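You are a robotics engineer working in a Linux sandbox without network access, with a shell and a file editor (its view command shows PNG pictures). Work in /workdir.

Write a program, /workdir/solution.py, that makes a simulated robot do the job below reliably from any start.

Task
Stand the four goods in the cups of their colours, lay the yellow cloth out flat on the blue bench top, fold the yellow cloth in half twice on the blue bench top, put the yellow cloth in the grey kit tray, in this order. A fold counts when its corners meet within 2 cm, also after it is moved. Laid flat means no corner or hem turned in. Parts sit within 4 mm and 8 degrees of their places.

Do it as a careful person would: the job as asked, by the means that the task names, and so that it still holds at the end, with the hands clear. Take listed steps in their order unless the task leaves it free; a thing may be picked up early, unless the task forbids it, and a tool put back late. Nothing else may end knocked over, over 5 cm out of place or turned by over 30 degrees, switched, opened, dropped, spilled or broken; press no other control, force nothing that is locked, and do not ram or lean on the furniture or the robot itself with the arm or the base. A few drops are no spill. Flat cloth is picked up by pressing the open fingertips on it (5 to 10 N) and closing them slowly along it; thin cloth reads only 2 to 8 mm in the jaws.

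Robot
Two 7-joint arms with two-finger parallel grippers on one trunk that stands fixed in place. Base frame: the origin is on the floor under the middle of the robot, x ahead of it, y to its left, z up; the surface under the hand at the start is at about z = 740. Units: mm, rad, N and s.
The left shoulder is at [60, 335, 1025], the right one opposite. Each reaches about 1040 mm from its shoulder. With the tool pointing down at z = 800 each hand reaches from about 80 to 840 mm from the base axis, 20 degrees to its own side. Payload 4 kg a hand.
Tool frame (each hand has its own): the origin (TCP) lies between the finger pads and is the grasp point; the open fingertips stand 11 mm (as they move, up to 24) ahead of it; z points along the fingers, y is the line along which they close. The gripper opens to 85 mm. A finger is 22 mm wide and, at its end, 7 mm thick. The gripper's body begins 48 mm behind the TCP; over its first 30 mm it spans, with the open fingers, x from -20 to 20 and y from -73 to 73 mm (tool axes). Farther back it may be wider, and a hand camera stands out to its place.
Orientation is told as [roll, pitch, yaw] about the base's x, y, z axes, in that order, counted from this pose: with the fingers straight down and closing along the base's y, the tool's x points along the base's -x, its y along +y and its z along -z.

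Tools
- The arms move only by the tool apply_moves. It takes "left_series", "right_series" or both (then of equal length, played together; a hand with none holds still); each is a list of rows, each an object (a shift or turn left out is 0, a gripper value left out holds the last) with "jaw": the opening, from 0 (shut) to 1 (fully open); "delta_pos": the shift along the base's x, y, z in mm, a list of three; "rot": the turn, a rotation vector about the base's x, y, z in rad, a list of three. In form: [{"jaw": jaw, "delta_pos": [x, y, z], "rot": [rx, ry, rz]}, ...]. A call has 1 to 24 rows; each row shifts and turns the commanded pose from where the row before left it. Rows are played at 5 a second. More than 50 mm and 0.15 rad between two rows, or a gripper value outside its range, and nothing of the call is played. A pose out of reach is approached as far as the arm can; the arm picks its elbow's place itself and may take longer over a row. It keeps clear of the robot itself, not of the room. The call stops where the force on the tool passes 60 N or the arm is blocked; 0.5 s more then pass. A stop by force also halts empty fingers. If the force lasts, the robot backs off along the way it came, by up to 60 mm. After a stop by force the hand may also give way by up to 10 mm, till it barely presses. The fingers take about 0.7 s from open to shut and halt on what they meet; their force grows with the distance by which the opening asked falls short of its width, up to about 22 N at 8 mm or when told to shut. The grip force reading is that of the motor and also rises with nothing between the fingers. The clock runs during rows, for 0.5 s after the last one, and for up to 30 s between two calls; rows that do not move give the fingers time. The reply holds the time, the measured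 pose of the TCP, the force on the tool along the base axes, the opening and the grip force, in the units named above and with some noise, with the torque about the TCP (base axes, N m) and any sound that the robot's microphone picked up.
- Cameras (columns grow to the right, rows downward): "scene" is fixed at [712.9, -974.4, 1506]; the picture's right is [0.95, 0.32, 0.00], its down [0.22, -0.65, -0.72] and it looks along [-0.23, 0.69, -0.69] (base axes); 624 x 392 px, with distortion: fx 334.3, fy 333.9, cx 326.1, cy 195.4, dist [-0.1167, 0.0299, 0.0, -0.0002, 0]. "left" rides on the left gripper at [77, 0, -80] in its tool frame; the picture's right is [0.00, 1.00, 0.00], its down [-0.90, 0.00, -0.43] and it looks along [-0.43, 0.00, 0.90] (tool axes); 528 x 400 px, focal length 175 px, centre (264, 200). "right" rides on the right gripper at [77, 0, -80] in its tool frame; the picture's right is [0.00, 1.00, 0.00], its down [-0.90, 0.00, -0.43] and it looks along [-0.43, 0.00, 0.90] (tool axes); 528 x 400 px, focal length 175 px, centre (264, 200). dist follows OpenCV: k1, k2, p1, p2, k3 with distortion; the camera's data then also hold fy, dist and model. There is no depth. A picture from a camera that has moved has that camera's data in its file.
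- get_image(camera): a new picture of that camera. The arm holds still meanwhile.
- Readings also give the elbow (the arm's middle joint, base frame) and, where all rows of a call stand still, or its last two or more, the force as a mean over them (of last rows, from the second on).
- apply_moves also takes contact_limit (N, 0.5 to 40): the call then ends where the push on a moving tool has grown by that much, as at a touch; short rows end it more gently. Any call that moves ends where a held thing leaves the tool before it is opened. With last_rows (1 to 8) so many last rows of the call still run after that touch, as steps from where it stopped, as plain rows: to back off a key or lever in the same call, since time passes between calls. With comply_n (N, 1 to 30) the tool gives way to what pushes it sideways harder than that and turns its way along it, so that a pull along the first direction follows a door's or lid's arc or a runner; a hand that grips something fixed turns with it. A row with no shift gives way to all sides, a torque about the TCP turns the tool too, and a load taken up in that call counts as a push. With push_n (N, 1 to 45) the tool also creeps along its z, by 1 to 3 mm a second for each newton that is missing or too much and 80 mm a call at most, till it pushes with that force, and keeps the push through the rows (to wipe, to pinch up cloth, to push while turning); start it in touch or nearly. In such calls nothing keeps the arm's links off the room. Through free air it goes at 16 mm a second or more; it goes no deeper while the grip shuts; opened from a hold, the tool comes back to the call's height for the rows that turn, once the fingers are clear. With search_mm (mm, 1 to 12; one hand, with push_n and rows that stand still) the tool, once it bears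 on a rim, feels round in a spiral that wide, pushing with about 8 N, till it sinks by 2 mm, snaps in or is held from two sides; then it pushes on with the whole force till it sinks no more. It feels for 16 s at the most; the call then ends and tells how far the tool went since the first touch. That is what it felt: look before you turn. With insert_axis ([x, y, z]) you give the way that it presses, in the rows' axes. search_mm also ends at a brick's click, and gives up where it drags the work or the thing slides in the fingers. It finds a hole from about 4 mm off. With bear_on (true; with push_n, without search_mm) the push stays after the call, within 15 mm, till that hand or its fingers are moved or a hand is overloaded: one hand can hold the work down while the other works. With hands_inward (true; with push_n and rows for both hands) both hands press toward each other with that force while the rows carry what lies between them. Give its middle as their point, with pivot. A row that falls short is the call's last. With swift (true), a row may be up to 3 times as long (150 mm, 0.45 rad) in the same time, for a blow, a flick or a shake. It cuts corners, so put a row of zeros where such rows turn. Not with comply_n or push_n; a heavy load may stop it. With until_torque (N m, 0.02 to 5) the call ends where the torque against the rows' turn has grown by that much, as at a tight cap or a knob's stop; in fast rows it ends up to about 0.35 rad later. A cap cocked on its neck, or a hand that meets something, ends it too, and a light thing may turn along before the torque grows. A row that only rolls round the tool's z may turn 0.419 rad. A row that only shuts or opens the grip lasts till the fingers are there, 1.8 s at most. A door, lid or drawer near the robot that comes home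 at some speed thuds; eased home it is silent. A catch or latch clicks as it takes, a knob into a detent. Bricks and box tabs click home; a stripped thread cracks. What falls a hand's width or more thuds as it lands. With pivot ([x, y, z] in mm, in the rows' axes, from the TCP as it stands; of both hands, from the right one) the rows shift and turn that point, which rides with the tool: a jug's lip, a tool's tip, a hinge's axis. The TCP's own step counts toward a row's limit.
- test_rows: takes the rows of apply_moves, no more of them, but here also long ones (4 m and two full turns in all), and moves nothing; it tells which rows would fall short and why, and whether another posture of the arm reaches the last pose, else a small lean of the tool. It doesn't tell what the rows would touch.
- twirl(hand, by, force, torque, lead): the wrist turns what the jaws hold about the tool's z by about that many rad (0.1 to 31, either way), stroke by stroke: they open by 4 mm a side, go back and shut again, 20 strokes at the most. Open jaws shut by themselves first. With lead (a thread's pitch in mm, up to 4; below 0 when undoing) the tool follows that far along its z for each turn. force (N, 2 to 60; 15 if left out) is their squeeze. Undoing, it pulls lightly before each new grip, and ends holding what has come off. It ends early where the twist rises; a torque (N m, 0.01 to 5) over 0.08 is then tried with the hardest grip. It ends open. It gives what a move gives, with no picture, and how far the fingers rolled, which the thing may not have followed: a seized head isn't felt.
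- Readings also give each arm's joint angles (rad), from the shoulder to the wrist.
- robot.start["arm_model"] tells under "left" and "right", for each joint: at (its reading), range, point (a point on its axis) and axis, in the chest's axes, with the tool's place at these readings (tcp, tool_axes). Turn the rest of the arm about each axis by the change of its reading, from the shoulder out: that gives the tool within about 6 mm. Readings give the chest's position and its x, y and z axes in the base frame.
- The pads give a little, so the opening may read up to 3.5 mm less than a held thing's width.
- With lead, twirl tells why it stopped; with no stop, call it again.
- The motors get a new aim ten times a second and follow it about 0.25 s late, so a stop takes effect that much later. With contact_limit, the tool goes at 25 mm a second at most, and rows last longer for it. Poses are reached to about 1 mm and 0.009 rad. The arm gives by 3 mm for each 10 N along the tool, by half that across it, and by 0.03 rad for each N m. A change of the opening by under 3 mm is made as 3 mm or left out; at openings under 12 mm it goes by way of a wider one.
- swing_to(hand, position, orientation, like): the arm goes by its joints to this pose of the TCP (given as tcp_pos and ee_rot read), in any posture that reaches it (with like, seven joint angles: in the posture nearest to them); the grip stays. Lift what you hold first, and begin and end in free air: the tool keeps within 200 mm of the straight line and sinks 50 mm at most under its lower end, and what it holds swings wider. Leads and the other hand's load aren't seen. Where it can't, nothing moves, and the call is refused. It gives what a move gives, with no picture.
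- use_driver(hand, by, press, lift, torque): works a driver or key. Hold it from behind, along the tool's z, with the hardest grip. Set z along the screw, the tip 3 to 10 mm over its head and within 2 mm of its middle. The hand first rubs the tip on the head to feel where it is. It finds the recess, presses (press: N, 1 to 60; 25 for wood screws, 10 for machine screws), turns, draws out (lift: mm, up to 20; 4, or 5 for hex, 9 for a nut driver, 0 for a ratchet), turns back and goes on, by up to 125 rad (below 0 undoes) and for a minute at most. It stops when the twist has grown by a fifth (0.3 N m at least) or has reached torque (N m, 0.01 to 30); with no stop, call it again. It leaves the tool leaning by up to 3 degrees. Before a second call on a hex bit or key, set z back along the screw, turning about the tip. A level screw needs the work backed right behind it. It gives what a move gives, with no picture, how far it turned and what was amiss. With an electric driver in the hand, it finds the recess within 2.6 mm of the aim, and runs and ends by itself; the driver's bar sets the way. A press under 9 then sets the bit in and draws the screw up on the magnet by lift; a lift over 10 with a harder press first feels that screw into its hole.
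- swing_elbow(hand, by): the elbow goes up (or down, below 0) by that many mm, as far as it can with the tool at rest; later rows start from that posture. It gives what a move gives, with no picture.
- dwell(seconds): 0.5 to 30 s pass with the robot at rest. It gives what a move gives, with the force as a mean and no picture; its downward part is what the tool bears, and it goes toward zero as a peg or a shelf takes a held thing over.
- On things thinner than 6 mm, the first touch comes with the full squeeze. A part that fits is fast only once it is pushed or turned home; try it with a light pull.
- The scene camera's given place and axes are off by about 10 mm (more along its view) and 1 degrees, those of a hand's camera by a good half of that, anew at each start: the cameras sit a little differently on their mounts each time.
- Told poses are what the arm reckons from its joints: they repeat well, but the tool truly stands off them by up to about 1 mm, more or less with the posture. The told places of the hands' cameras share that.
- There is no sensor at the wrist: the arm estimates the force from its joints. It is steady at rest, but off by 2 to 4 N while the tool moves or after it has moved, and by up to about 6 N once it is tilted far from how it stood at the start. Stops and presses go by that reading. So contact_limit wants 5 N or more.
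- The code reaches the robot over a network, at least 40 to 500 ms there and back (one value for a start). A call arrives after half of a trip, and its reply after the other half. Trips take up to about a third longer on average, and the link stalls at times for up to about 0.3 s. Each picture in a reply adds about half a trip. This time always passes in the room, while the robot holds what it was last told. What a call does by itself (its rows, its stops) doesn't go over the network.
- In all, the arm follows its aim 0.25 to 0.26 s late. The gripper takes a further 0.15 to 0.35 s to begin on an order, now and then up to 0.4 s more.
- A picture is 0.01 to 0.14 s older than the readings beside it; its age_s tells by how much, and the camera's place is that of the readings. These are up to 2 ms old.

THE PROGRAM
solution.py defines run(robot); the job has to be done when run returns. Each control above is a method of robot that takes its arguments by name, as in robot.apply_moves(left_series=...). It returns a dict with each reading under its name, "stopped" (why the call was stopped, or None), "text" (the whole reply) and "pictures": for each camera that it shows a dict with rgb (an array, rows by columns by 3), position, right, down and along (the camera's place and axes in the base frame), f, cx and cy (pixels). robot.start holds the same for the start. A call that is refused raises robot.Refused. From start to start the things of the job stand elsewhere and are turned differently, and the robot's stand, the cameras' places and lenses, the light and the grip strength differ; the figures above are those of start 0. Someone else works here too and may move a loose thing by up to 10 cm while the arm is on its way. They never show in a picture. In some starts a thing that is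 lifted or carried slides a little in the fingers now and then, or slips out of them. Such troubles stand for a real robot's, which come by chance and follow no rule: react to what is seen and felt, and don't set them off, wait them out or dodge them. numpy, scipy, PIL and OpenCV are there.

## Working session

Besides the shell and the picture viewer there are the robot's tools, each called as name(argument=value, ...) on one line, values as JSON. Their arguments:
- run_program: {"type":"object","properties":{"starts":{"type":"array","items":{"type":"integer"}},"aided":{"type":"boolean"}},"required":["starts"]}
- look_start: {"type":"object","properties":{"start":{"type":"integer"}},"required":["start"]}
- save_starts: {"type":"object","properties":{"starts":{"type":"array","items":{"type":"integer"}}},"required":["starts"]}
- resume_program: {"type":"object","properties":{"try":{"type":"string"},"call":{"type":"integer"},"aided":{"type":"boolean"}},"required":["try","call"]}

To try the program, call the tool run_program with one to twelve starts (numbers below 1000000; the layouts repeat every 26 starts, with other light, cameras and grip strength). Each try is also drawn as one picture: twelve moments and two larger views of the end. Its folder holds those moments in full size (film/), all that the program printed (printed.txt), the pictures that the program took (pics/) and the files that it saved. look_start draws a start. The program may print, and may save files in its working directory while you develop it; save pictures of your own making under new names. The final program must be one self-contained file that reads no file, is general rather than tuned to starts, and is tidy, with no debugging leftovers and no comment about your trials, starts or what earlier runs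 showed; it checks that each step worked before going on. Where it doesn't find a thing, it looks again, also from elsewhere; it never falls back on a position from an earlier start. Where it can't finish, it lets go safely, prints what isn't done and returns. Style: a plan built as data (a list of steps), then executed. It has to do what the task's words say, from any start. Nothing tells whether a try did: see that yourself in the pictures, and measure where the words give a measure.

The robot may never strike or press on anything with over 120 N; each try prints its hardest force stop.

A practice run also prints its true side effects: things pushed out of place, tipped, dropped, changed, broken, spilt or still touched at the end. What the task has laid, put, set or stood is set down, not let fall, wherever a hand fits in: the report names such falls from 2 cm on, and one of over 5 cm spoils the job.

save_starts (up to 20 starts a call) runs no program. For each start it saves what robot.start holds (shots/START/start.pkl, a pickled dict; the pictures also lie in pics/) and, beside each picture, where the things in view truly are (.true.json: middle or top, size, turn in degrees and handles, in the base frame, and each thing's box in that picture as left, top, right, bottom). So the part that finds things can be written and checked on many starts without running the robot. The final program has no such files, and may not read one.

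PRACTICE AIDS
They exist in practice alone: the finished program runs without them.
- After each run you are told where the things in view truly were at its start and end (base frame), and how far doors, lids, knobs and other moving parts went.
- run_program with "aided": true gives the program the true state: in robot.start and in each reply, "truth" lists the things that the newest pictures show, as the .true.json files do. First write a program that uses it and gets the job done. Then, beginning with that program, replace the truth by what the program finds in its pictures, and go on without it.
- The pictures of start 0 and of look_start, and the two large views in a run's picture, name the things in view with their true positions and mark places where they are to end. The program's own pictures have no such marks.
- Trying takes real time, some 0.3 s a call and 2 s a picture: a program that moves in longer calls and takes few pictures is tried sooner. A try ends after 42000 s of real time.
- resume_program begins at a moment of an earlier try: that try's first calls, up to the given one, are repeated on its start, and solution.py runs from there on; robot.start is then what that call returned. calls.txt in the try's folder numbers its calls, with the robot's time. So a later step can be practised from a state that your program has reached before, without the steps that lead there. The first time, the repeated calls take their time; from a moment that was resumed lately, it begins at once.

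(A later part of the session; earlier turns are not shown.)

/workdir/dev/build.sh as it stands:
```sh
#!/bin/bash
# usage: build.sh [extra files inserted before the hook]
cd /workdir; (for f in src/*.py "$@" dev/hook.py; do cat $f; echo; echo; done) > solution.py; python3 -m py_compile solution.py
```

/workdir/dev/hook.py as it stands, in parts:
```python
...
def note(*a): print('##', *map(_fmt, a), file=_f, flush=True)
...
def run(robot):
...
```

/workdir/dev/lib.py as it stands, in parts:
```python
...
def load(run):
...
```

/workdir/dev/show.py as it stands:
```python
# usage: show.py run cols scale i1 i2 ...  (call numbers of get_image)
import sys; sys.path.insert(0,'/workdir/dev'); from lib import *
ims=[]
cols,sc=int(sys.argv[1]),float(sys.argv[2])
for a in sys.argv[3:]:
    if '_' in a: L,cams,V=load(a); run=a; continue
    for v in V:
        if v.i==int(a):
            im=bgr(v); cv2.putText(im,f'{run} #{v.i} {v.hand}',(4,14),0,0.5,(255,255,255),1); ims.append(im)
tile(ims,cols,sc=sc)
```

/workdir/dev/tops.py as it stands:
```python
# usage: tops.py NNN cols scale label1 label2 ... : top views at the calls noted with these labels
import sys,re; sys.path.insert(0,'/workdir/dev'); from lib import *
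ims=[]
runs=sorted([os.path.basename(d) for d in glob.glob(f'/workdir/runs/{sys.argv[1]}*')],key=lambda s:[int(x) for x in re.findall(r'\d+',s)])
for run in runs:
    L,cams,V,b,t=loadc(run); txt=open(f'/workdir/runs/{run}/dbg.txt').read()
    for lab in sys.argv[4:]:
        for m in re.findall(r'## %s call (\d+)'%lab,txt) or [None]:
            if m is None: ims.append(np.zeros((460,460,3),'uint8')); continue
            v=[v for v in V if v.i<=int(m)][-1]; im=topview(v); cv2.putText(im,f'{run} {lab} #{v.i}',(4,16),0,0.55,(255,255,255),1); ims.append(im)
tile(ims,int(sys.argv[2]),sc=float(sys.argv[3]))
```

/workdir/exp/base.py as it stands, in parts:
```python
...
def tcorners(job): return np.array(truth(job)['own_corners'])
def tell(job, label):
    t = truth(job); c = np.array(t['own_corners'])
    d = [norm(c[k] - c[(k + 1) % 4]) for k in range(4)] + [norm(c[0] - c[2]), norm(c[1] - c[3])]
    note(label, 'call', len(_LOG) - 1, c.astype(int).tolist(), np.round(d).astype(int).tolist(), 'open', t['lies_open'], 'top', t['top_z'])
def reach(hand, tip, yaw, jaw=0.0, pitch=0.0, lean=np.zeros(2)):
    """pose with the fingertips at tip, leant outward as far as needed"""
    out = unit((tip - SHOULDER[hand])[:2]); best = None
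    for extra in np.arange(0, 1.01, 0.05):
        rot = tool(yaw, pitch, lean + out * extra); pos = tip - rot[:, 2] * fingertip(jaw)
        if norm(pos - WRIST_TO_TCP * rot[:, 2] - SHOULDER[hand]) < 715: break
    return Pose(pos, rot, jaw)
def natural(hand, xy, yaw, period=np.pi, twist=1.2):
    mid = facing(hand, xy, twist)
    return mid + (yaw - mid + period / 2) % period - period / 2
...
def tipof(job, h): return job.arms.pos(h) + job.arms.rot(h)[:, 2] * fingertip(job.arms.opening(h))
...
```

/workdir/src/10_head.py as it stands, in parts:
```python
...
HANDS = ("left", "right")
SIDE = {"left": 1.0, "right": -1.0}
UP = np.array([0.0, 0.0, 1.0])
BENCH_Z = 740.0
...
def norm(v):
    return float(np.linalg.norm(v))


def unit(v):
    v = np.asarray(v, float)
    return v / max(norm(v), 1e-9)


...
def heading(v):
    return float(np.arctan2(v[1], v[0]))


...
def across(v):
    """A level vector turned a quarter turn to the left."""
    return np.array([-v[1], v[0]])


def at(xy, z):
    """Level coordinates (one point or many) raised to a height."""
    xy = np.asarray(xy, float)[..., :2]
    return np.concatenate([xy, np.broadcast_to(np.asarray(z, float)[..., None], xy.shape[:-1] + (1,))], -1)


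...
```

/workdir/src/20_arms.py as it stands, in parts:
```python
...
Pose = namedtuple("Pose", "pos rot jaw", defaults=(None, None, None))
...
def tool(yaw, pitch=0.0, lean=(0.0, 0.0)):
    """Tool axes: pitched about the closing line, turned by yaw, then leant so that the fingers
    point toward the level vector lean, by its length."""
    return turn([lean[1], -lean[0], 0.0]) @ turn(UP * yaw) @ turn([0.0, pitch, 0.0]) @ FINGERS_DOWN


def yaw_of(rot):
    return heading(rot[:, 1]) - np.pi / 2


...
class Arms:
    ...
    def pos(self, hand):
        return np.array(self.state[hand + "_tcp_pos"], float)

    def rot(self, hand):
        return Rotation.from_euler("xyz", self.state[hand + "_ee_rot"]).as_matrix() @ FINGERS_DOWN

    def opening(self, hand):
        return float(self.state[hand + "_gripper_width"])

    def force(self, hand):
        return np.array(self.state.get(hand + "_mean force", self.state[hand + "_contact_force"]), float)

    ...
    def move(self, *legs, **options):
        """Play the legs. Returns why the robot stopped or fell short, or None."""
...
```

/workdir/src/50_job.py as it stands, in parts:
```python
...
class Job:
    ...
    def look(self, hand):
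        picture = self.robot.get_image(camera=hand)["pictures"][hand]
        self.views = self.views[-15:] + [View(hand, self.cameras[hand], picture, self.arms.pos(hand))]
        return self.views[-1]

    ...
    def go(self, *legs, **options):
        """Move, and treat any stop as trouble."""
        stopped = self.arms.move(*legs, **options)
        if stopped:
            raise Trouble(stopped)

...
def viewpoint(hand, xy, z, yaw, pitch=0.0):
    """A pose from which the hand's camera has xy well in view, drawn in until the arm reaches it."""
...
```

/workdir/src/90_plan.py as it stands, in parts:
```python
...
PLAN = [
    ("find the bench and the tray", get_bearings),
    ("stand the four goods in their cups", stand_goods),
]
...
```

resume_program(try="010_start15", call=134, aided=true)

```text
start 15: the program ran to its end; ended at 282 s after 29 calls; force stops 0; side effects: none; picture: runs/011_start15/film.png
truly, at the start (base frame, mm): teal spray bottle middle [746.0, -191.0, 794.0], turned 146.0 degrees; orange keyboard brush middle [544.0, -49.0, 779.0], turned 50.0 degrees; red air blower middle [670.0, -112.0, 796.0], turned 5.0 degrees; purple swab tube middle [431.0, -112.0, 786.0], turned -174.0 degrees; yellow cloth middle [556.0, 253.0, 764.0], its own corners [[506.0, 234.0, 742.0], [565.0, 178.0, 741.0], [491.0, 220.0, 760.0], [631.0, 355.0, 741.0]], 20% lying open; blue bench top top [605.0, -5.0, 740.0], turned -90.0 degrees; grey kit tray top [479.0, -295.0, 744.0], turned -90.0 degrees; grey kit tray middle [515.0, -295.0, 755.0], turned -90.0 degrees
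truly, at the end (base frame, mm): teal spray bottle middle [621.0, -218.0, 798.0], turned -3.0 degrees; orange keyboard brush middle [621.0, -266.0, 783.0], turned 28.0 degrees; red air blower middle [621.0, -320.0, 800.0], turned 174.0 degrees; purple swab tube middle [622.0, -376.0, 790.0], turned 150.0 degrees; yellow cloth middle [553.0, -49.0, 751.0], its own corners [[622.0, 58.0, 741.0], [634.0, -142.0, 741.0], [334.0, -84.0, 743.0], [594.0, -144.0, 748.0]], 38% lying open; blue bench top top [605.0, -5.0, 740.0], turned -90.0 degrees; grey kit tray top [479.0, -295.0, 744.0], turned -90.0 degrees; grey kit tray middle [515.0, -295.0, 755.0], turned -90.0 degrees
```

```bash
cd /workdir; ls -t runs | head -3; cut -c1-230 runs/$(ls -t runs | head -1)/dbg.txt
```

```text
011_start15
010_start15
010_start10
## state of 010_start15 [0]
1 get_image {'camera': 'left'}
2 t236.5 mv20  l[463, 137, 936] w28.1 F[1, 1, 2] e239 r[414, -250, 966] w28.1 F[2, -1, -2] e-395 
3 t241.1 mv20  l[399, 191, 853] w28.1 F[1, 1, 2] e152 r[429, -100, 852] w28.1 F[0, -1, -1] e-297 
4 get_image {'camera': 'left'}
5 get_image {'camera': 'right'}
6 t242.6 mv4  l[397, 189, 769] w28.1 F[2, 1, 1] e129 r[430, -100, 770] w28.1 F[1, -1, -2] e-266 
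7 t246.6 mv8 {'push_n': 7.0} l[398, 188, 765] w0.0 F[0, -1, 6] e129 r[431, -97, 766] w2.0 F[2, 0, 5] e-263 
8 t247.8 mv3  l[397, 189, 788] w0.0 F[2, 1, -1] e131 r[430, -100, 787] w2.0 F[2, -1, -1] e-273 
9 get_image {'camera': 'left'}
10 get_image {'camera': 'right'}
## pinched call 10 [[610, 230, 756], [650, -66, 756], [421, -113, 769], [373, 194, 741]] [299, 234, 312, 240, 392, 380] open 0.82 top 769.00
## span 290.89
11 t251.4 mv14  l[639, 198, 1114] w0.0 F[1, 1, 1] e207 r[636, -79, 1114] w2.0 F[2, -2, -2] e-263 
## hanging call 11 [[674, 43, 741], [700, -91, 822], [628, -90, 1094], [649, -109, 816]] [159, 281, 279, 171, 380, 54] open 0.14 top 1098.00
12 t252.8 mv4  l[639, 201, 1114] w0.0 F[2, 1, 1] e207 r[637, -82, 1114] w2.0 F[2, -2, -2] e-265 
## stretch -10 280.79 [2.32 1.24 0.62] [ 2.03 -1.72 -1.91] 281.70 0.00 2.00
13 t254.2 mv4  l[639, 202, 1114] w0.0 F[1, 1, -1] e206 r[637, -84, 1114] w2.0 F[1, -1, -2] e-265 
## stretch -5 284.79 [ 1.4   0.81 -0.79] [ 1.18 -1.27 -2.07] 281.36 0.00 2.00
14 t255.5 mv4  l[639, 206, 1114] w0.0 F[0, 1, 0] e209 r[638, -87, 1114] w2.0 F[0, -1, -2] e-267 
## stretch 0 291.79 [ 0.36  0.91 -0.24] [ 0.18 -0.51 -2.24] 280.32 0.00 2.00
15 t256.9 mv4  l[639, 209, 1114] w0.0 F[2, 0, 0] e210 r[636, -89, 1114] w2.0 F[1, -1, -2] e-274 
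## stretch 5 296.14 [ 1.2   0.19 -0.4 ] [ 1.19 -1.01 -1.83] 280.05 0.00 2.00
16 t258.3 mv4  l[640, 209, 1114] w0.0 F[0, 0, 0] e220 r[637, -92, 1114] w2.0 F[1, -1, -1] e-270 
## stretch 10 299.35 [0.46 0.77 0.7 ] [ 1.08 -1.42 -1.07] 282.29 0.00 2.00
17 t259.6 mv4  l[640, 214, 1115] w0.0 F[0, 2, 1] e220 r[636, -94, 1114] w2.0 F[1, -2, -2] e-273 
## stretch 15 306.63 [-0.14  1.27  0.75] [ 1.08 -1.6  -2.27] 280.98 0.00 2.00
18 t261.0 mv4  l[640, 215, 1114] w0.0 F[0, 1, 0] e220 r[638, -97, 1114] w2.0 F[1, -1, -2] e-262 
## stretch 20 311.08 [ 0.19  1.53 -0.33] [ 0.86 -1.6  -1.6 ] 282.64 0.00 2.00
19 t262.4 mv4  l[640, 218, 1114] w0.0 F[1, 1, -1] e222 r[638, -99, 1114] w2.0 F[2, -1, -2] e-260 
## stretch 25 316.39 [ 0.81  0.89 -0.81] [ 1.37 -1.   -1.77] 282.46 0.00 2.00
20 get_image {'camera': 'left'}
21 get_image {'camera': 'right'}
22 t267.6 mv22  l[350, 208, 769] w0.0 F[1, 1, 0] e148 r[349, -86, 770] w2.0 F[2, -1, -1] e-230 
## laid call 22 [[622, 58, 741], [634, -142, 741], [339, -99, 752], [594, -144, 748]] [200, 298, 259, 204, 324, 41] open 0.37 top 782.00
23 get_image {'camera': 'left'}
24 get_image {'camera': 'right'}
25 t270.3 mv7  l[350, 208, 849] w28.1 F[1, 2, -2] e169 r[349, -87, 849] w28.1 F[1, -1, -2] e-277 
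26 t273.0 mv9  r[400, -400, 1080] w85.0 F[1, -1, -2] e-536 
27 t277.6 mv20  l[433, 135, 958] w85.0 F[0, 0, 0] e231 
28 t282.2 mv20  l[521, 59, 1020] w85.0 F[2, 1, 0] e248 
29 get_image {'camera': 'left'}
## flat call 29 [[622, 58, 741], [634, -142, 741], [334, -84, 743], [594, -144, 748]] [200, 306, 267, 204, 321, 41] open 0.38 top 780.00
## Done: exp.
wall 136 cpu 1
```

```bash
cd /workdir; python3 - <<'E'
import pickle
L=pickle.load(open('runs/011_start15/log.pkl','rb'))
for i,e in enumerate(L[:11]):
    print(i,e[0],[t['own_corners'] for t in e[1].get('truth',[]) if 'own_corners' in t])
E
python3 dev/show.py 3 0.9 011_start15 1 4 5 9 10 29
```

```text
0 start [[[661.0, 225.0, 755.0], [660.0, -62.0, 756.0], [421.0, -113.0, 741.0], [386.0, 200.0, 741.0]]]
1 get_image [[[661.0, 225.0, 755.0], [660.0, -62.0, 756.0], [421.0, -113.0, 741.0], [386.0, 200.0, 741.0]]]
2 apply_moves [[[661.0, 225.0, 755.0], [660.0, -62.0, 756.0], [421.0, -113.0, 741.0], [386.0, 200.0, 741.0]]]
3 apply_moves [[[661.0, 225.0, 755.0], [660.0, -62.0, 756.0], [421.0, -113.0, 741.0], [386.0, 200.0, 741.0]]]
4 get_image [[[661.0, 225.0, 755.0], [660.0, -62.0, 756.0], [421.0, -113.0, 741.0], [386.0, 200.0, 741.0]]]
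5 get_image [[[661.0, 225.0, 755.0], [660.0, -62.0, 756.0], [421.0, -113.0, 741.0], [386.0, 200.0, 741.0]]]
6 apply_moves [[[661.0, 225.0, 755.0], [660.0, -62.0, 756.0], [421.0, -113.0, 741.0], [386.0, 200.0, 741.0]]]
7 apply_moves [[[610.0, 230.0, 756.0], [651.0, -65.0, 756.0], [422.0, -111.0, 748.0], [377.0, 196.0, 741.0]]]
8 apply_moves [[[610.0, 230.0, 756.0], [650.0, -66.0, 756.0], [421.0, -113.0, 769.0], [373.0, 194.0, 741.0]]]
9 get_image [[[610.0, 230.0, 756.0], [650.0, -66.0, 756.0], [421.0, -113.0, 769.0], [373.0, 194.0, 741.0]]]
10 get_image [[[610.0, 230.0, 756.0], [650.0, -66.0, 756.0], [421.0, -113.0, 769.0], [373.0, 194.0, 741.0]]]
```

View /workdir/view/a.png

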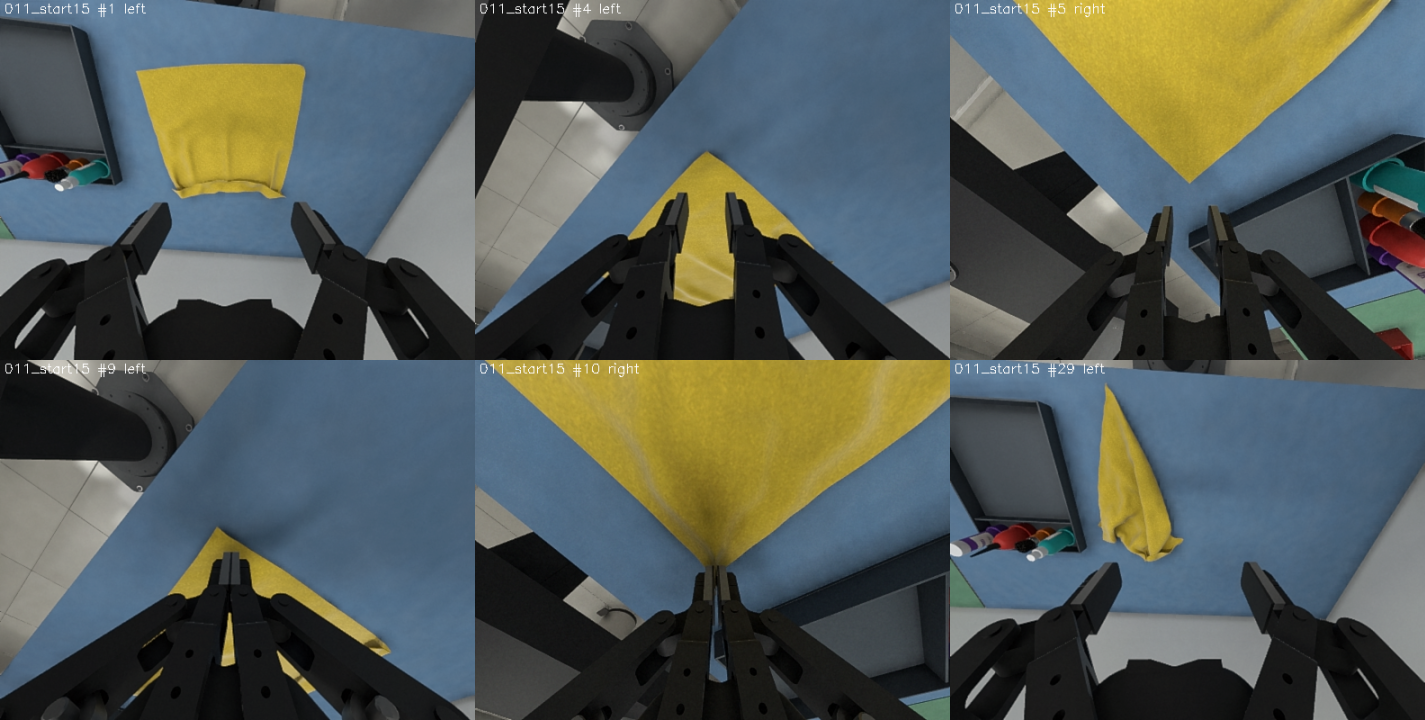

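```bash
cd /workdir; cat >> exp/base.py <<'E'
def quick_pinch(job, grips, push=7.0, closing=4, hover=True):
    poses = {h: reach(h, at(xy, BENCH_Z + 5), yaw, w) for h, (xy, yaw, w) in grips.items()}
    if hover: job.go({h: Pose(at(job.arms.pos(h), max(job.arms.pos(h)[2], 800))) for h in poses}, {h: p._replace(pos=p.pos + 35 * UP) for h, p in poses.items()})
    job.arms.move({**poses, 'step': 25})
    job.arms.move({h: Pose(jaw=p.jaw) for h, p in poses.items()}, *[{h: Pose(jaw=p.jaw * k / closing) for h, p in poses.items()} for k in list(range(closing, -1, -1)) + [0, 0]], push_n=push)
def edge_grip(hand, corner, edge_dir, inward, a, b, w):
    xy = corner[:2] + unit(edge_dir[:2]) * a + unit(inward[:2]) * b
    return xy, natural(hand, xy, heading(inward), twist=1.0), w
E
cat > exp/m2.py <<'E'
def experiment(job):
    job.look('left')
    for a, b, w, push in ((24, 10, 40, 7), (24, 10, 40, 7), (20, 10, 30, 7), (24, 6, 40, 7), (24, 14, 40, 5), (15, 10, 40, 7), (24, 10, 40, 10), (24, 10, 40, 7)):
        c = tcorners(job); e = unit((c[3] - c[2])[:2]); n = -across(e)
        quick_pinch(job, {'left': edge_grip('left', c[3], -e, n, a, b, w), 'right': edge_grip('right', c[2], e, n, a, b, w)}, push)
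        down = {h: Pose(job.arms.pos(h)) for h in HANDS}
        job.arms.move({**{h: Pose(job.arms.pos(h) + 40 * UP) for h in HANDS}, 'step': 20}, {})
        note('trial', a, b, w, push, [job.arms.opening(h) for h in HANDS]); tell(job, 'up')
        for h in HANDS: job.look(h)
        job.arms.move({**down, 'step': 20}, {**{h: Pose(jaw=w / 2) for h in HANDS}}, {**{h: Pose(jaw=w) for h in HANDS}, 'rows': 3}, {**{h: Pose(down[h].pos + 40 * UP) for h in HANDS}, 'step': 20})
        for h in HANDS: job.look(h)
        tell(job, 'down')
PLAN[:] = [('exp', experiment)]
E
dev/build.sh exp/base.py exp/state.py exp/m2.py
```

```text
(no output)
```

resume_program(try="010_start15", call=134, aided=true)

```text
start 15: the program ran to its end; ended at 348 s after 73 calls; force stops 0; side effects: none; picture: runs/012_start15/film.png
truly, at the start (base frame, mm): teal spray bottle middle [746.0, -191.0, 794.0], turned 146.0 degrees; orange keyboard brush middle [544.0, -49.0, 779.0], turned 50.0 degrees; red air blower middle [670.0, -112.0, 796.0], turned 5.0 degrees; purple swab tube middle [431.0, -112.0, 786.0], turned -174.0 degrees; yellow cloth middle [556.0, 253.0, 764.0], its own corners [[506.0, 234.0, 742.0], [565.0, 178.0, 741.0], [491.0, 220.0, 760.0], [631.0, 355.0, 741.0]], 20% lying open; blue bench top top [605.0, -5.0, 740.0], turned -90.0 degrees; grey kit tray top [479.0, -295.0, 744.0], turned -90.0 degrees; grey kit tray middle [515.0, -295.0, 755.0], turned -90.0 degrees
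truly, at the end (base frame, mm): teal spray bottle middle [621.0, -218.0, 798.0], turned -3.0 degrees; orange keyboard brush middle [621.0, -266.0, 783.0], turned 28.0 degrees; red air blower middle [621.0, -320.0, 800.0], turned 174.0 degrees; purple swab tube middle [622.0, -376.0, 790.0], turned 150.0 degrees; yellow cloth middle [521.0, 73.0, 743.0], its own corners [[583.0, 237.0, 757.0], [629.0, -58.0, 754.0], [397.0, -94.0, 741.0], [350.0, 194.0, 741.0]], 82% lying open; blue bench top top [605.0, -5.0, 740.0], turned -90.0 degrees; grey kit tray top [479.0, -295.0, 744.0], turned -90.0 degrees; grey kit tray middle [515.0, -295.0, 755.0], turned -90.0 degrees
```

```bash
cd /workdir; ls -t runs | head -1; grep -E "^##|push|wall|Err" runs/$(ls -t runs | head -1)/dbg.txt | cut -c1-200
```

```text
012_start15
## state of 010_start15 [0]
4 t240.2 mv8 {'push_n': 7} l[402, 171, 766] w2.3 F[2, -10, 8] e280 r[428, -83, 768] w3.5 F[0, 6, 7] e-317 
## trial 24 10 40 7 [2.3, 3.1]
## up call 5 [[610, 229, 758], [648, -66, 755], [414, -82, 758], [386, 172, 764]] [297, 235, 256, 231, 368, 354] open 0.78 top 787.00
## down call 10 [[610, 229, 758], [648, -66, 755], [412, -91, 741], [381, 203, 741]] [297, 238, 296, 231, 377, 379] open 0.82 top 764.00
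13 t255.0 mv8 {'push_n': 7} l[395, 178, 766] w2.7 F[1, -3, 8] e286 r[420, -64, 766] w2.7 F[1, 0, 6] e-294 
## trial 24 10 40 7 [2.7, 2.7]
## up call 14 [[610, 232, 758], [641, -65, 754], [411, -74, 772], [384, 180, 765]] [299, 231, 256, 232, 365, 355] open 0.79 top 790.00
## down call 19 [[610, 232, 758], [641, -65, 753], [412, -93, 742], [375, 203, 741]] [299, 231, 298, 237, 381, 378] open 0.82 top 763.00
22 t270.4 mv8 {'push_n': 7} l[388, 182, 766] w7.0 F[2, -2, 5] e289 r[420, -69, 766] w7.4 F[0, 1, 8] e-301 
## trial 20 10 30 7 [6.6, 7.0]
## up call 23 [[605, 234, 757], [639, -63, 754], [405, -80, 768], [379, 184, 758]] [299, 235, 265, 231, 372, 359] open 0.80 top 786.00
## down call 28 [[605, 234, 757], [639, -63, 753], [408, -95, 742], [372, 191, 741]] [299, 233, 288, 237, 384, 369] open 0.82 top 764.00
31 t285.2 mv8 {'push_n': 7} l[383, 165, 766] w2.7 F[2, -1, 8] e278 r[411, -67, 766] w2.7 F[-1, 1, 8] e-297 
## trial 24 6 40 7 [2.7, 2.3]
## up call 32 [[600, 233, 756], [639, -63, 754], [406, -78, 765], [378, 177, 773]] [299, 234, 257, 230, 367, 355] open 0.79 top 791.00
## down call 37 [[600, 233, 756], [639, -63, 754], [404, -94, 741], [367, 188, 741]] [299, 237, 284, 238, 382, 370] open 0.82 top 763.00
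40 t299.9 mv8 {'push_n': 5} l[384, 166, 766] w2.7 F[1, 2, 7] e281 r[415, -68, 766] w2.7 F[0, -1, 6] e-296 
## trial 24 14 40 5 [2.7, 2.7]
## up call 41 [[596, 232, 757], [639, -63, 754], [405, -78, 771], [371, 172, 770]] [298, 235, 252, 233, 364, 357] open 0.79 top 792.00
## down call 46 [[596, 233, 757], [639, -63, 753], [404, -92, 741], [363, 195, 741]] [299, 237, 290, 237, 378, 378] open 0.83 top 763.00
49 t314.7 mv8 {'push_n': 7} l[377, 176, 766] w2.3 F[3, -6, 8] e291 r[412, -70, 766] w2.7 F[1, 4, 8] e-299 
## trial 15 10 40 7 [2.3, 2.7]
## up call 50 [[592, 236, 756], [632, -60, 754], [402, -70, 777], [366, 186, 771]] [299, 231, 259, 232, 361, 363] open 0.79 top 789.00
## down call 55 [[592, 236, 756], [632, -60, 753], [403, -94, 741], [359, 199, 741]] [299, 232, 296, 236, 381, 377] open 0.82 top 763.00
58 t329.1 mv8 {'push_n': 10} l[373, 175, 766] w2.7 F[3, 0, 10] e288 r[410, -66, 766] w3.1 F[1, -2, 10] e-290 
## trial 24 10 40 10 [2.7, 2.7]
## up call 59 [[589, 237, 757], [630, -59, 754], [400, -70, 763], [361, 184, 767]] [299, 230, 257, 234, 361, 363] open 0.79 top 789.00
## down call 64 [[589, 237, 757], [630, -59, 753], [403, -96, 741], [355, 196, 741]] [299, 230, 296, 238, 382, 375] open 0.82 top 763.00
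67 t344.1 mv8 {'push_n': 7} l[370, 173, 766] w2.7 F[0, 0, 7] e291 r[409, -68, 766] w2.7 F[2, 1, 8] e-293 
## trial 24 10 40 7 [2.7, 2.7]
## up call 68 [[583, 237, 757], [629, -58, 754], [398, -71, 764], [358, 180, 767]] [299, 232, 254, 232, 359, 361] open 0.79 top 789.00
## down call 73 [[583, 237, 757], [629, -58, 754], [397, -94, 741], [350, 194, 741]] [299, 235, 292, 237, 380, 376] open 0.82 top 763.00
## Done: exp.
wall 443 cpu 1
```

```bash
cd /workdir
python3 dev/show.py 4 0.9 012_start15 6 7 9 10 24 25 27 28 51 52 54 55
```

```text
(no output)
```

View /workdir/view/a.png

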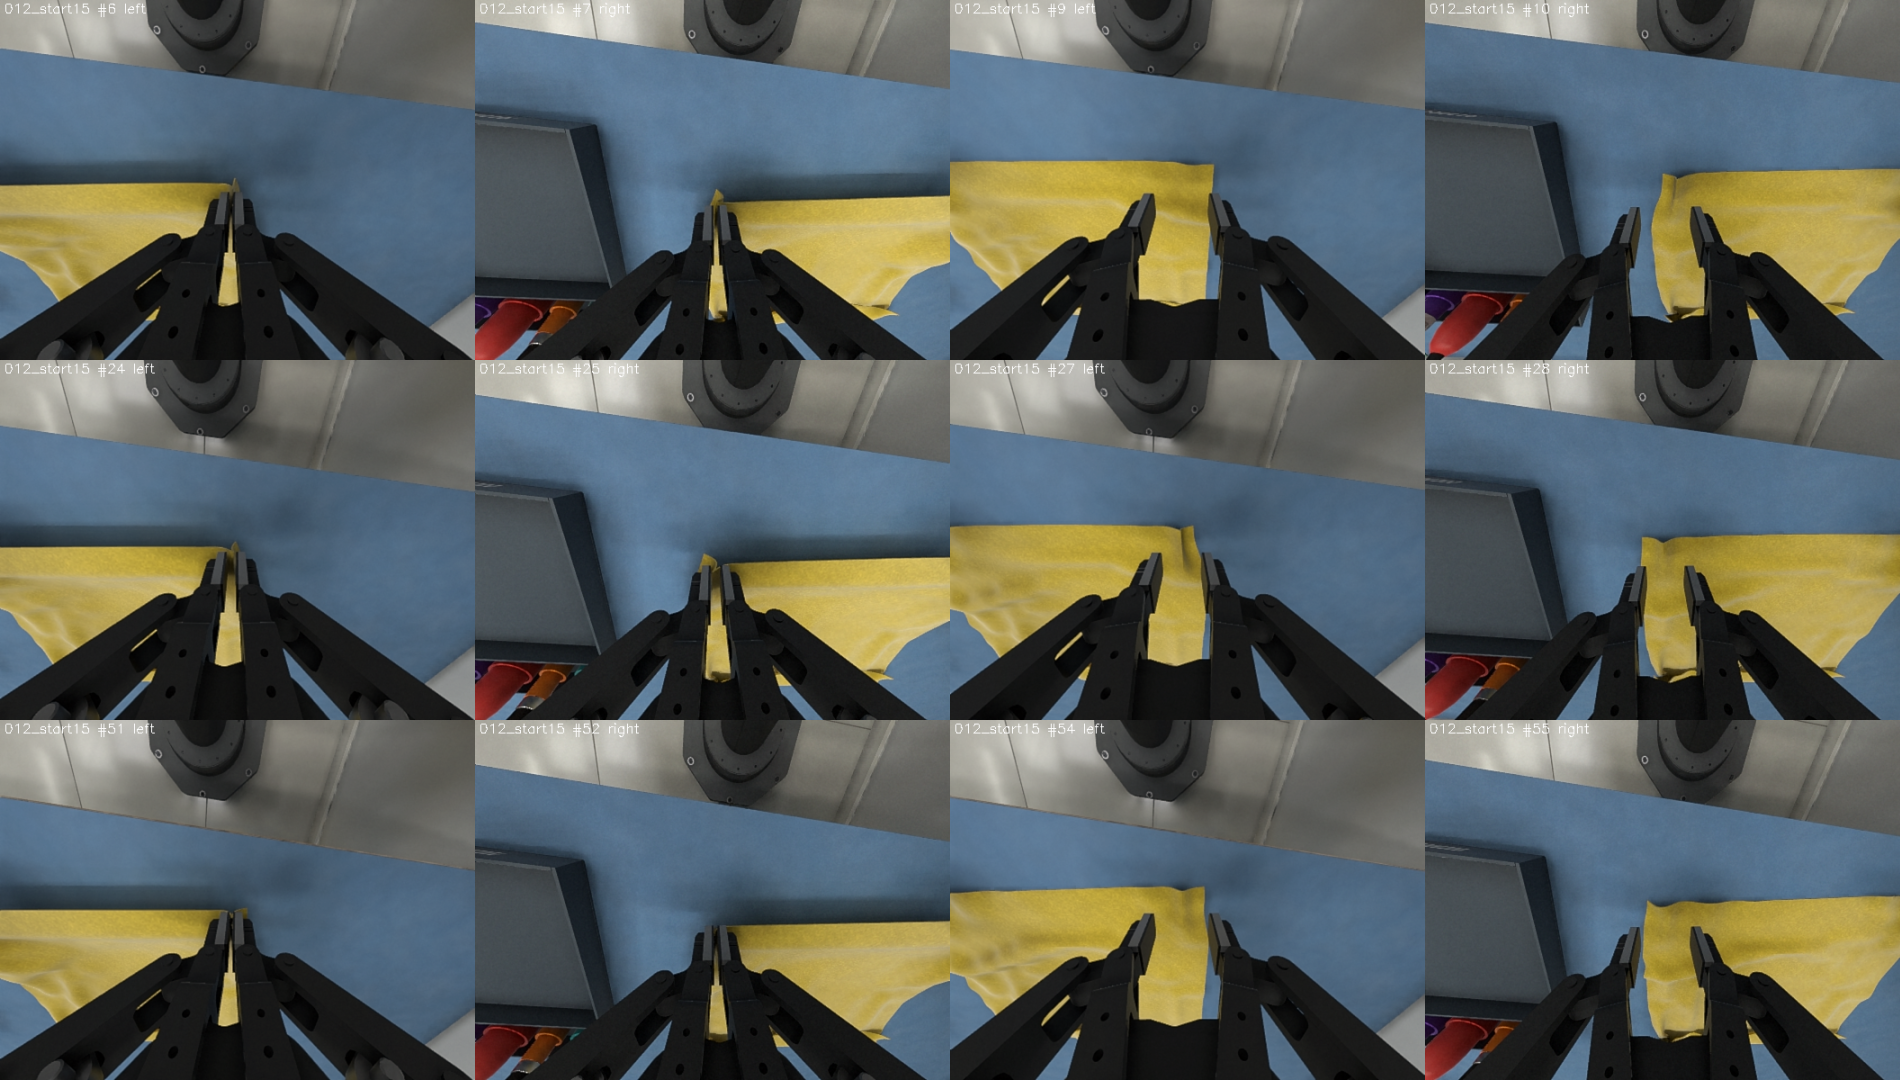

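```bash
cd /workdir; cat >> exp/base.py <<'E'
def tips_to(job, tips, yaws, step=40, pitch=0.0, lean=np.zeros(2)):
    return {**{h: reach(h, np.asarray(tips[h], float), yaws[h], 0.0, pitch, lean) for h in tips}, 'step': step}
def unpinch(job, hands, w=40.0, out=None):
    here = {h: job.arms.pos(h) for h in hands}
    job.arms.move({h: Pose(jaw=w / 2) for h in hands}, {**{h: Pose(jaw=w) for h in hands}, 'rows': 3}, {**{h: Pose(here[h] + 60 * UP + (out[h] if out else 0)) for h in hands}, 'step': 20})
def survey(job, xy, label):
    job.go({h: Pose(at(job.arms.pos(h), max(job.arms.pos(h)[2], 900))) for h in HANDS}, {'right': Pose(np.array([400.0, -330, 1000]), tool(-0.3), 40.0), 'left': viewpoint('left', xy + [60, 0], 1000.0, 0.0)._replace(jaw=40.0)}, {})
    job.look('left'); tell(job, label)
E
cat > exp/m3.py <<'E'
import os
def experiment(job):
    var = os.urandom(1)[0] % 4; note('variant', var, _tm.time())
    job.look('left')
    c = tcorners(job); e = unit((c[3] - c[2])[:2]); n = -across(e)
    quick_pinch(job, {'left': edge_grip('left', c[3], -e, n, 22, 10, 40), 'right': edge_grip('right', c[2], e, n, 22, 10, 40)})
    a, b = tipof(job, 'left'), tipof(job, 'right'); span = norm(a - b); note('span', span)
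    yaws = {h: 0.0 for h in HANDS}; yc = 70
    def both(x, z, span, step=40, pitch=0.0): return tips_to(job, {h: [x, yc + SIDE[h] * span / 2, BENCH_Z + z] for h in HANDS}, yaws, step, pitch)
    job.arms.move(both(470, 150, span - 15), both(640, 345, span - 15), {'rows': 3}); job.look('left'); tell(job, 'hanging')
    for s in np.arange(-15, 26, 5):
        job.arms.move(both(640, 345, span + s), {}, {}, {})
        note('stretch', s, norm(tipof(job, 'left') - tipof(job, 'right')), job.arms.force('left'), job.arms.force('right'), norm(tcorners(job)[2] - tcorners(job)[3]), job.arms.opening('left'), job.arms.opening('right'))
        if job.arms.force('right')[1] - job.arms.force('left')[1] > 6: break
    span += s - 8
    job.arms.move(both(720, 325, span, 30), both(700, 290, span, 30), both(420, 25, span, 30), both(350, 3, span, 20), {})
    tell(job, 'laid')
    unpinch(job, HANDS)
    survey(job, np.array([510, yc]), 'flat')
    # gravity fold
    c = tcorners(job); ml, mr = (c[3] + c[0]) / 2, (c[2] + c[1]) / 2; e = unit((ml - mr)[:2])
    quick_pinch(job, {'left': edge_grip('left', ml, e, -e, 0, 10, 40), 'right': edge_grip('right', mr, e, e, 0, 10, 40)})
    a, b = tipof(job, 'left'), tipof(job, 'right'); span = norm(a - b); note('span', span, [job.arms.opening(h) for h in HANDS])
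    yaws = {h: yaw_of(job.arms.rot(h)) for h in HANDS}; x = (a + b)[0] / 2; yc = (a + b)[1] / 2
    job.arms.move(both(x, 165, span, 25), {}); job.look('left'); tell(job, 'hang1')
    job.arms.move(both(x + 25, 140, span, 25), both(x + 150, 20, span, 25), both(x + 170, 6, span, 20), {})
    unpinch(job, HANDS, 24)
    survey(job, np.array([x + 90, yc]), 'fold1')
PLAN[:] = [('exp', experiment)]
E
dev/build.sh exp/base.py exp/state.py exp/m3.py
```

```text
(no output)
```

resume_program(try="010_start15", call=134, aided=true)

```text
start 15: the program ran to its end; ended at 296 s after 28 calls; force stops 0; side effects: none; picture: runs/013_start15/film.png
truly, at the start (base frame, mm): teal spray bottle middle [746.0, -191.0, 794.0], turned 146.0 degrees; orange keyboard brush middle [544.0, -49.0, 779.0], turned 50.0 degrees; red air blower middle [670.0, -112.0, 796.0], turned 5.0 degrees; purple swab tube middle [431.0, -112.0, 786.0], turned -174.0 degrees; yellow cloth middle [556.0, 253.0, 764.0], its own corners [[506.0, 234.0, 742.0], [565.0, 178.0, 741.0], [491.0, 220.0, 760.0], [631.0, 355.0, 741.0]], 20% lying open; blue bench top top [605.0, -5.0, 740.0], turned -90.0 degrees; grey kit tray top [479.0, -295.0, 744.0], turned -90.0 degrees; grey kit tray middle [515.0, -295.0, 755.0], turned -90.0 degrees
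truly, at the end (base frame, mm): teal spray bottle middle [621.0, -218.0, 798.0], turned -3.0 degrees; orange keyboard brush middle [621.0, -266.0, 783.0], turned 28.0 degrees; red air blower middle [621.0, -320.0, 800.0], turned 174.0 degrees; purple swab tube middle [622.0, -376.0, 790.0], turned 150.0 degrees; yellow cloth middle [607.0, 257.0, 752.0], its own corners [[590.0, 405.0, 741.0], [656.0, 164.0, 745.0], [533.0, 266.0, 741.0], [600.0, 292.0, 766.0]], 31% lying open; blue bench top top [605.0, -5.0, 740.0], turned -90.0 degrees; grey kit tray top [479.0, -295.0, 744.0], turned -90.0 degrees; grey kit tray middle [515.0, -295.0, 755.0], turned -90.0 degrees
```

```bash
cd /workdir; r=$(ls -t runs | head -1); echo $r; grep -E "^##|push|wall|Err|stopped" runs/$r/dbg.txt | cut -c1-200; python3 dev/tops.py $r 2 1.3 flat fold1
```

```text
013_start15
## state of 010_start15 [0]
## variant 2 1798815294.40
4 t244.4 mv8 {'push_n': 7.0} l[401, 173, 767] w2.7 F[2, -8, 7] e281 r[429, -86, 766] w2.3 F[-1, 4, 8] e-319 
## span 259.54
5 t245.4 mv15  l[427, 187, 823] w2.3 F[1, 0, 0] e319 r[446, -77, 822] w0.0 F[1, -2, -2] e-325 stopped in row 3 (right hand): the held thing left the tool; the commanded pose is now the measured one
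## hanging call 6 [[626, 229, 762], [641, -67, 756], [400, -73, 748], [414, 189, 786]] [296, 241, 265, 217, 377, 343] open 0.77 top 808.00
## stretch -15 243.35 [ 0.65  1.63 -0.11] [ 0.58 -2.71 -1.7 ] 259.36 2.30 0.00
## stretch -10 249.23 [0.7  0.94 0.56] [-0.02 -1.97 -2.01] 260.09 2.30 0.00
## stretch -5 255.10 [1.81 1.27 0.44] [ 0.9  -1.16 -0.83] 260.32 2.30 0.00
## stretch 0 258.42 [ 0.75  0.46 -0.58] [ 1.23 -1.22 -1.54] 259.74 2.30 0.00
## stretch 5 265.23 [ 2.    0.76 -0.14] [ 0.49 -0.73 -1.  ] 259.57 2.30 0.00
## stretch 10 269.51 [0.53 0.44 0.98] [ 1.1  -1.28 -2.17] 260.78 2.30 0.00
## stretch 15 274.84 [2.68 0.54 1.68] [ 1.16 -1.85 -2.68] 259.83 2.30 0.00
## stretch 20 279.88 [0.49 0.62 0.99] [-0.07 -2.77 -2.12] 259.79 2.30 0.00
## stretch 25 284.12 [0.5  0.66 0.08] [ 0.71 -1.45 -2.22] 259.52 2.30 0.00
## laid call 16 [[484, 254, 741], [643, 119, 744], [531, 243, 741], [337, 221, 741]] [209, 167, 195, 151, 48, 323] open 0.38 top 777.00
## flat call 19 [[484, 254, 741], [643, 120, 745], [531, 243, 741], [336, 236, 741]] [208, 166, 195, 149, 48, 328] open 0.40 top 776.00
22 t283.3 mv8 {'push_n': 7.0} l[420, 241, 766] w2.3 F[2, 2, 7] e346 r[576, 184, 766] w0.0 F[-1, -3, 7] e-104 
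## span 166.58 [2.3, 0.0]
## hang1 call 24 [[452, 342, 757], [654, 166, 743], [533, 266, 741], [448, 332, 862]] [268, 157, 162, 106, 112, 290] open 0.31 top 929.00
## fold1 call 28 [[590, 405, 741], [656, 164, 745], [533, 266, 741], [600, 292, 766]] [250, 160, 76, 116, 150, 141] open 0.31 top 787.00
## Done: exp.
wall 248 cpu 1
```

View /workdir/view/a.png

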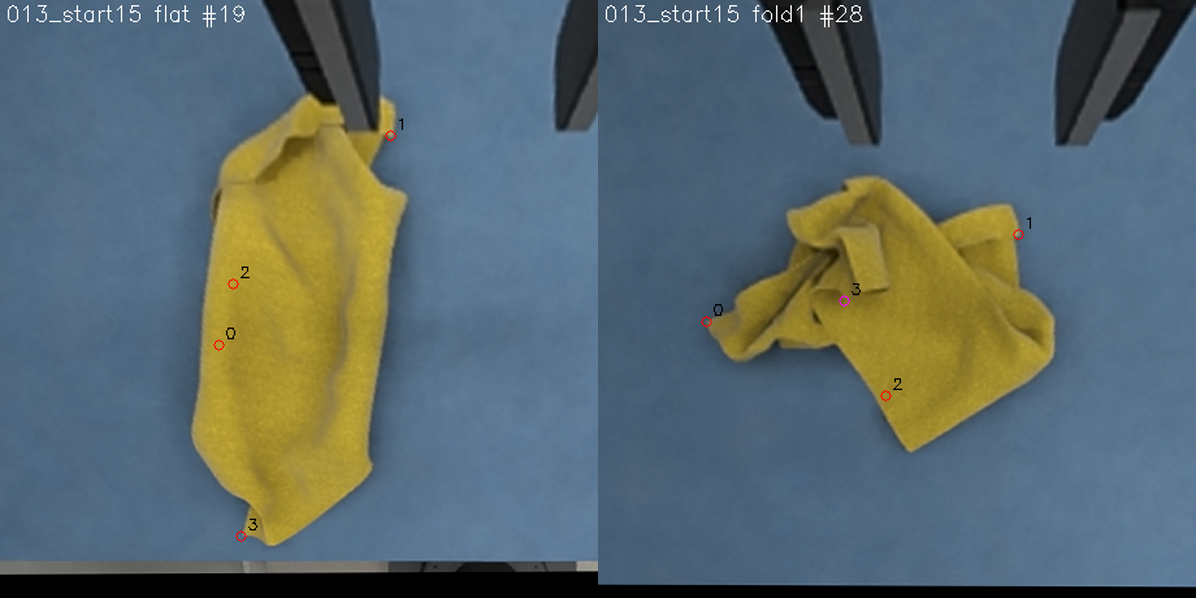

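```bash
cd /workdir; for s in 0 1 2 3 4 7 10; do echo == $s; sed -n '/variant/,$p' runs/010_start$s/dbg.txt | grep -A3 -E "push_n" | grep -vE "get_image|^--|^##" | cut -c1-150;  sed -n '/variant/,$p' runs/010_start$s/dbg.txt | grep -E "stopped|reach" | cut -c1-190; done; cut -c1-160 runs/013_start15/dbg.txt | head -12
```

```text
== 0
81 t147.1 mv8 {'push_n': 7.0} r[618, 64, 768] w4.1 F[1, 3, 7] e-68 
82 t148.3 mv3  r[617, 62, 788] w3.7 F[1, 1, 0] e-72 
84 t152.1 mv14  l[399, 306, 1078] w85.1 F[-3, 5, -2] e336 r[461, 221, 1206] w3.7 F[6, -3, 2] e-118 
93 t172.4 mv8 {'push_n': 7.0} l[460, 72, 766] w2.2 F[-1, -1, 8] e227 
94 t173.7 mv3  l[460, 74, 787] w2.2 F[0, 1, 0] e235 
110 t202.4 mv8 {'push_n': 7.0} l[584, 158, 766] w2.2 F[0, 0, 7] e246 r[388, 23, 766] w1.9 F[1, -1, 6] e-180 
111 t203.7 mv3  l[583, 158, 786] w2.2 F[0, 1, 1] e249 r[387, 22, 787] w1.9 F[1, 0, -1] e-191 
== 1
133 t258.8 mv8 {'push_n': 7.0} r[689, 64, 769] w2.0 F[1, 2, 6] e-177 
134 t260.2 mv3  r[688, 62, 789] w2.0 F[0, 0, 0] e-177 
136 t264.2 mv14  l[399, 340, 1080] w85.2 F[1, 1, -2] e337 r[588, 270, 1197] w2.0 F[0, 0, 0] e-162 
145 t281.6 mv8 {'push_n': 7.0} l[533, 154, 766] w1.6 F[-1, 0, 7] e268 
146 t283.0 mv3  l[531, 156, 786] w1.6 F[1, 1, -2] e276 
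161 t315.6 mv8 {'push_n': 7.0} l[505, 56, 765] w2.3 F[-2, 2, 7] e211 r[676, -64, 766] w1.6 F[2, 1, 6] e-301 
162 t316.9 mv3  l[503, 57, 785] w2.3 F[-2, 1, -1] e218 r[673, -64, 786] w1.6 F[1, 1, 0] e-299 
166 t326.3 mv23  l[556, 172, 925] w2.0 F[0, 2, -2] e106 r[566, -16, 925] w0.0 F[1, 1, 0] e-291 stopped in row 12 (right hand): the held thing left the tool; the commanded pose is now the mea
== 2
100 t176.3 mv8 {'push_n': 7.0} r[666, 112, 771] w8.1 F[-1, -1, 6] e-115 
101 t178.0 mv3  r[665, 112, 791] w1.6 F[1, 0, -1] e-117 
103 t181.5 mv14  l[400, 340, 1080] w85.1 F[0, 0, 0] e333 r[506, 277, 1199] w1.6 F[-2, 1, 0] e-128 
112 t202.2 mv8 {'push_n': 7.0} l[416, 137, 766] w7.6 F[0, 2, 6] e186 
113 t203.1 mv3  l[414, 137, 788] w0.0 F[-2, 0, 0] e193 stopped in row 3 (left hand): the held thing left the tool; the commanded pose is now the measu
129 t237.3 mv8 {'push_n': 7.0} l[433, 90, 768] w0.0 F[-3, -2, 7] e162 r[438, -69, 767] w2.1 F[-1, 1, 8] e-128 
130 t238.5 mv3  l[434, 92, 788] w0.0 F[-2, 0, 1] e169 r[437, -71, 788] w2.1 F[-2, 0, -2] e-134 
113 t203.1 mv3  l[414, 137, 788] w0.0 F[-2, 0, 0] e193 stopped in row 3 (left hand): the held thing left the tool; the commanded pose is now the measured one
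== 3
83 t154.2 mv8 {'push_n': 7.0} r[628, 38, 772] w4.9 F[-3, 0, 7] e-175 
84 t156.0 mv3  r[627, 37, 792] w2.9 F[0, -1, -1] e-178 
86 t159.7 mv14  l[400, 304, 1079] w85.3 F[1, 0, 0] e338 r[556, 223, 1199] w2.9 F[0, -1, 0] e-169 
96 t187.2 mv8 {'push_n': 7.0} l[572, 30, 767] w2.3 F[-1, -4, 7] e46 
97 t188.5 mv3  l[572, 32, 788] w2.3 F[2, -1, -1] e50 
106 t205.5 mv7  l[588, 46, 1008] w84.7 F[-1, -2, -2] e24  left hand out of reach, approached as far as the arm can: row 6 (row 6: joint 6, 7 at its end (1 is at the shoulder); short by 20.0 
## Stopped: left hand out of reach, approached as far as the arm can.
== 4
138 t273.8 mv8 {'push_n': 7.0} r[595, 94, 769] w8.3 F[1, 0, 7] e-138 
139 t275.8 mv3  r[593, 93, 788] w4.0 F[-1, 0, -1] e-138 
141 t279.9 mv13  l[400, 306, 1080] w85.1 F[0, 0, 0] e346 r[555, 221, 1200] w4.0 F[0, -2, 0] e-170 
150 t299.5 mv8 {'push_n': 7.0} l[500, 63, 767] w2.4 F[-1, 0, 5] e202 
151 t301.0 mv3  l[498, 64, 788] w1.9 F[-3, -2, -2] e207 
166 t334.7 mv8 {'push_n': 7.0} l[567, -69, 766] w6.7 F[-2, 1, 7] e150 r[676, -137, 766] w3.5 F[-1, -1, 7] e-279 
167 t336.0 mv3  l[565, -68, 784] w0.0 F[-2, -1, -2] e154 r[674, -138, 786] w3.5 F[1, 0, -1] e-280 stopped in row 3 (left hand): the held thing left th
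167 t336.0 mv3  l[565, -68, 784] w0.0 F[-2, -1, -2] e154 r[674, -138, 786] w3.5 F[1, 0, -1] e-280 stopped in row 3 (left hand): the held thing left the tool; the commanded pose is now the me
== 7
82 t149.3 mv8 {'push_n': 7.0} r[666, 264, 773] w6.1 F[0, 1, 8] e-86 
83 t150.6 mv3  r[665, 262, 790] w5.5 F[1, -2, 2] e-87 
85 t154.1 mv13  l[400, 340, 1080] w85.3 F[1, 1, -1] e353 r[588, 334, 1196] w5.5 F[1, -2, 1] e-118 
94 t174.8 mv8 {'push_n': 7.0} l[594, 203, 766] w2.0 F[0, -2, 7] e373 
95 t176.0 mv3  l[593, 206, 785] w2.0 F[0, 0, -1] e375 
110 t203.3 mv8 {'push_n': 7.0} l[570, 56, 766] w1.7 F[1, -1, 8] e251 r[711, 23, 772] w2.3 F[1, 1, 8] e-165 
111 t205.1 mv3  l[568, 57, 785] w1.7 F[0, 1, -2] e253 r[709, 22, 792] w2.0 F[1, 0, 0] e-165 
114 t209.8 mv23  l[559, 119, 827] w1.7 F[-14, 4, 18] e194 r[682, 67, 808] w2.0 F[13, -5, -11] e-132 stopped in row 18 (right hand): the arm was blocked (hand on the other arm); the commanded
118 t213.2 mv17  l[514, 153, 885] w1.7 F[0, 1, -1] e254 r[621, 91, 883] w2.0 F[2, 0, 1] e-128  right hand out of reach, approached as far as the arm can: row 6 (row 6: the arm would meet the
== 10
129 t221.9 mv8 {'push_n': 7.0} r[460, 153, 768] w8.8 F[-2, 1, 7] e-124 
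130 t223.6 mv3  r[460, 152, 787] w1.6 F[0, 1, 0] e-126 
132 t226.6 mv14  l[402, 350, 1087] w85.1 F[1, 0, 0] e335 r[457, 282, 1013] w1.6 F[0, 1, -2] e-110 stopped in row 10 (right hand): the arm was blocked 
132 t226.6 mv14  l[402, 350, 1087] w85.1 F[1, 0, 0] e335 r[457, 282, 1013] w1.6 F[0, 1, -2] e-110 stopped in row 10 (right hand): the arm was blocked (hand on the other arm); the commanded p
135 t228.6 mv24  r[456, 278, 1024] w1.6 F[2, 0, -2] e-95 stopped in row 6 (right hand): the arm was blocked (hand on the other arm); the commanded pose is now the measured one
136 t229.6 mv9  l[408, 341, 1091] w85.1 F[0, 13, 8] e333  left hand out of reach, approached as far as the arm can: row 2 (row 2: the arm would meet the other arm; short by 8.0 mm and 0.035 
## Stopped: left hand out of reach, approached as far as the arm can.
## state of 010_start15 [0]
## variant 2 1798815294.40
1 get_image {'camera': 'left'}
2 t235.4 mv11  l[399, 179, 804] w40.6 F[3, 3, 1] e299 r[428, -91, 802] w40.6 F[1, -1, -2] e-329 
3 t236.4 mv2  l[399, 179, 766] w40.6 F[1, 2, 1] e281 r[428, -90, 768] w40.6 F[1, -1, -1] e-321 
4 t244.4 mv8 {'push_n': 7.0} l[401, 173, 767] w2.7 F[2, -8, 7] e281 r[429, -86, 766] w2.3 F[-1, 4, 8] e-319 
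## span 259.54
5 t245.4 mv15  l[427, 187, 823] w2.3 F[1, 0, 0] e319 r[446, -77, 822] w0.0 F[1, -2, -2] e-325 stopped in row 3 (right hand): the held thing left the tool; the c
6 get_image {'camera': 'left'}
## hanging call 6 [[626, 229, 762], [641, -67, 756], [400, -73, 748], [414, 189, 786]] [296, 241, 265, 217, 377, 343] open 0.77 top 808.00
7 t249.3 mv12  l[638, 192, 1110] w2.3 F[1, 2, 0] e306 r[635, -53, 1108] w0.0 F[1, -3, -2] e-262 
## stretch -15 243.35 [ 0.65  1.63 -0.11] [ 0.58 -2.71 -1.7 ] 259.36 2.30 0.00
```

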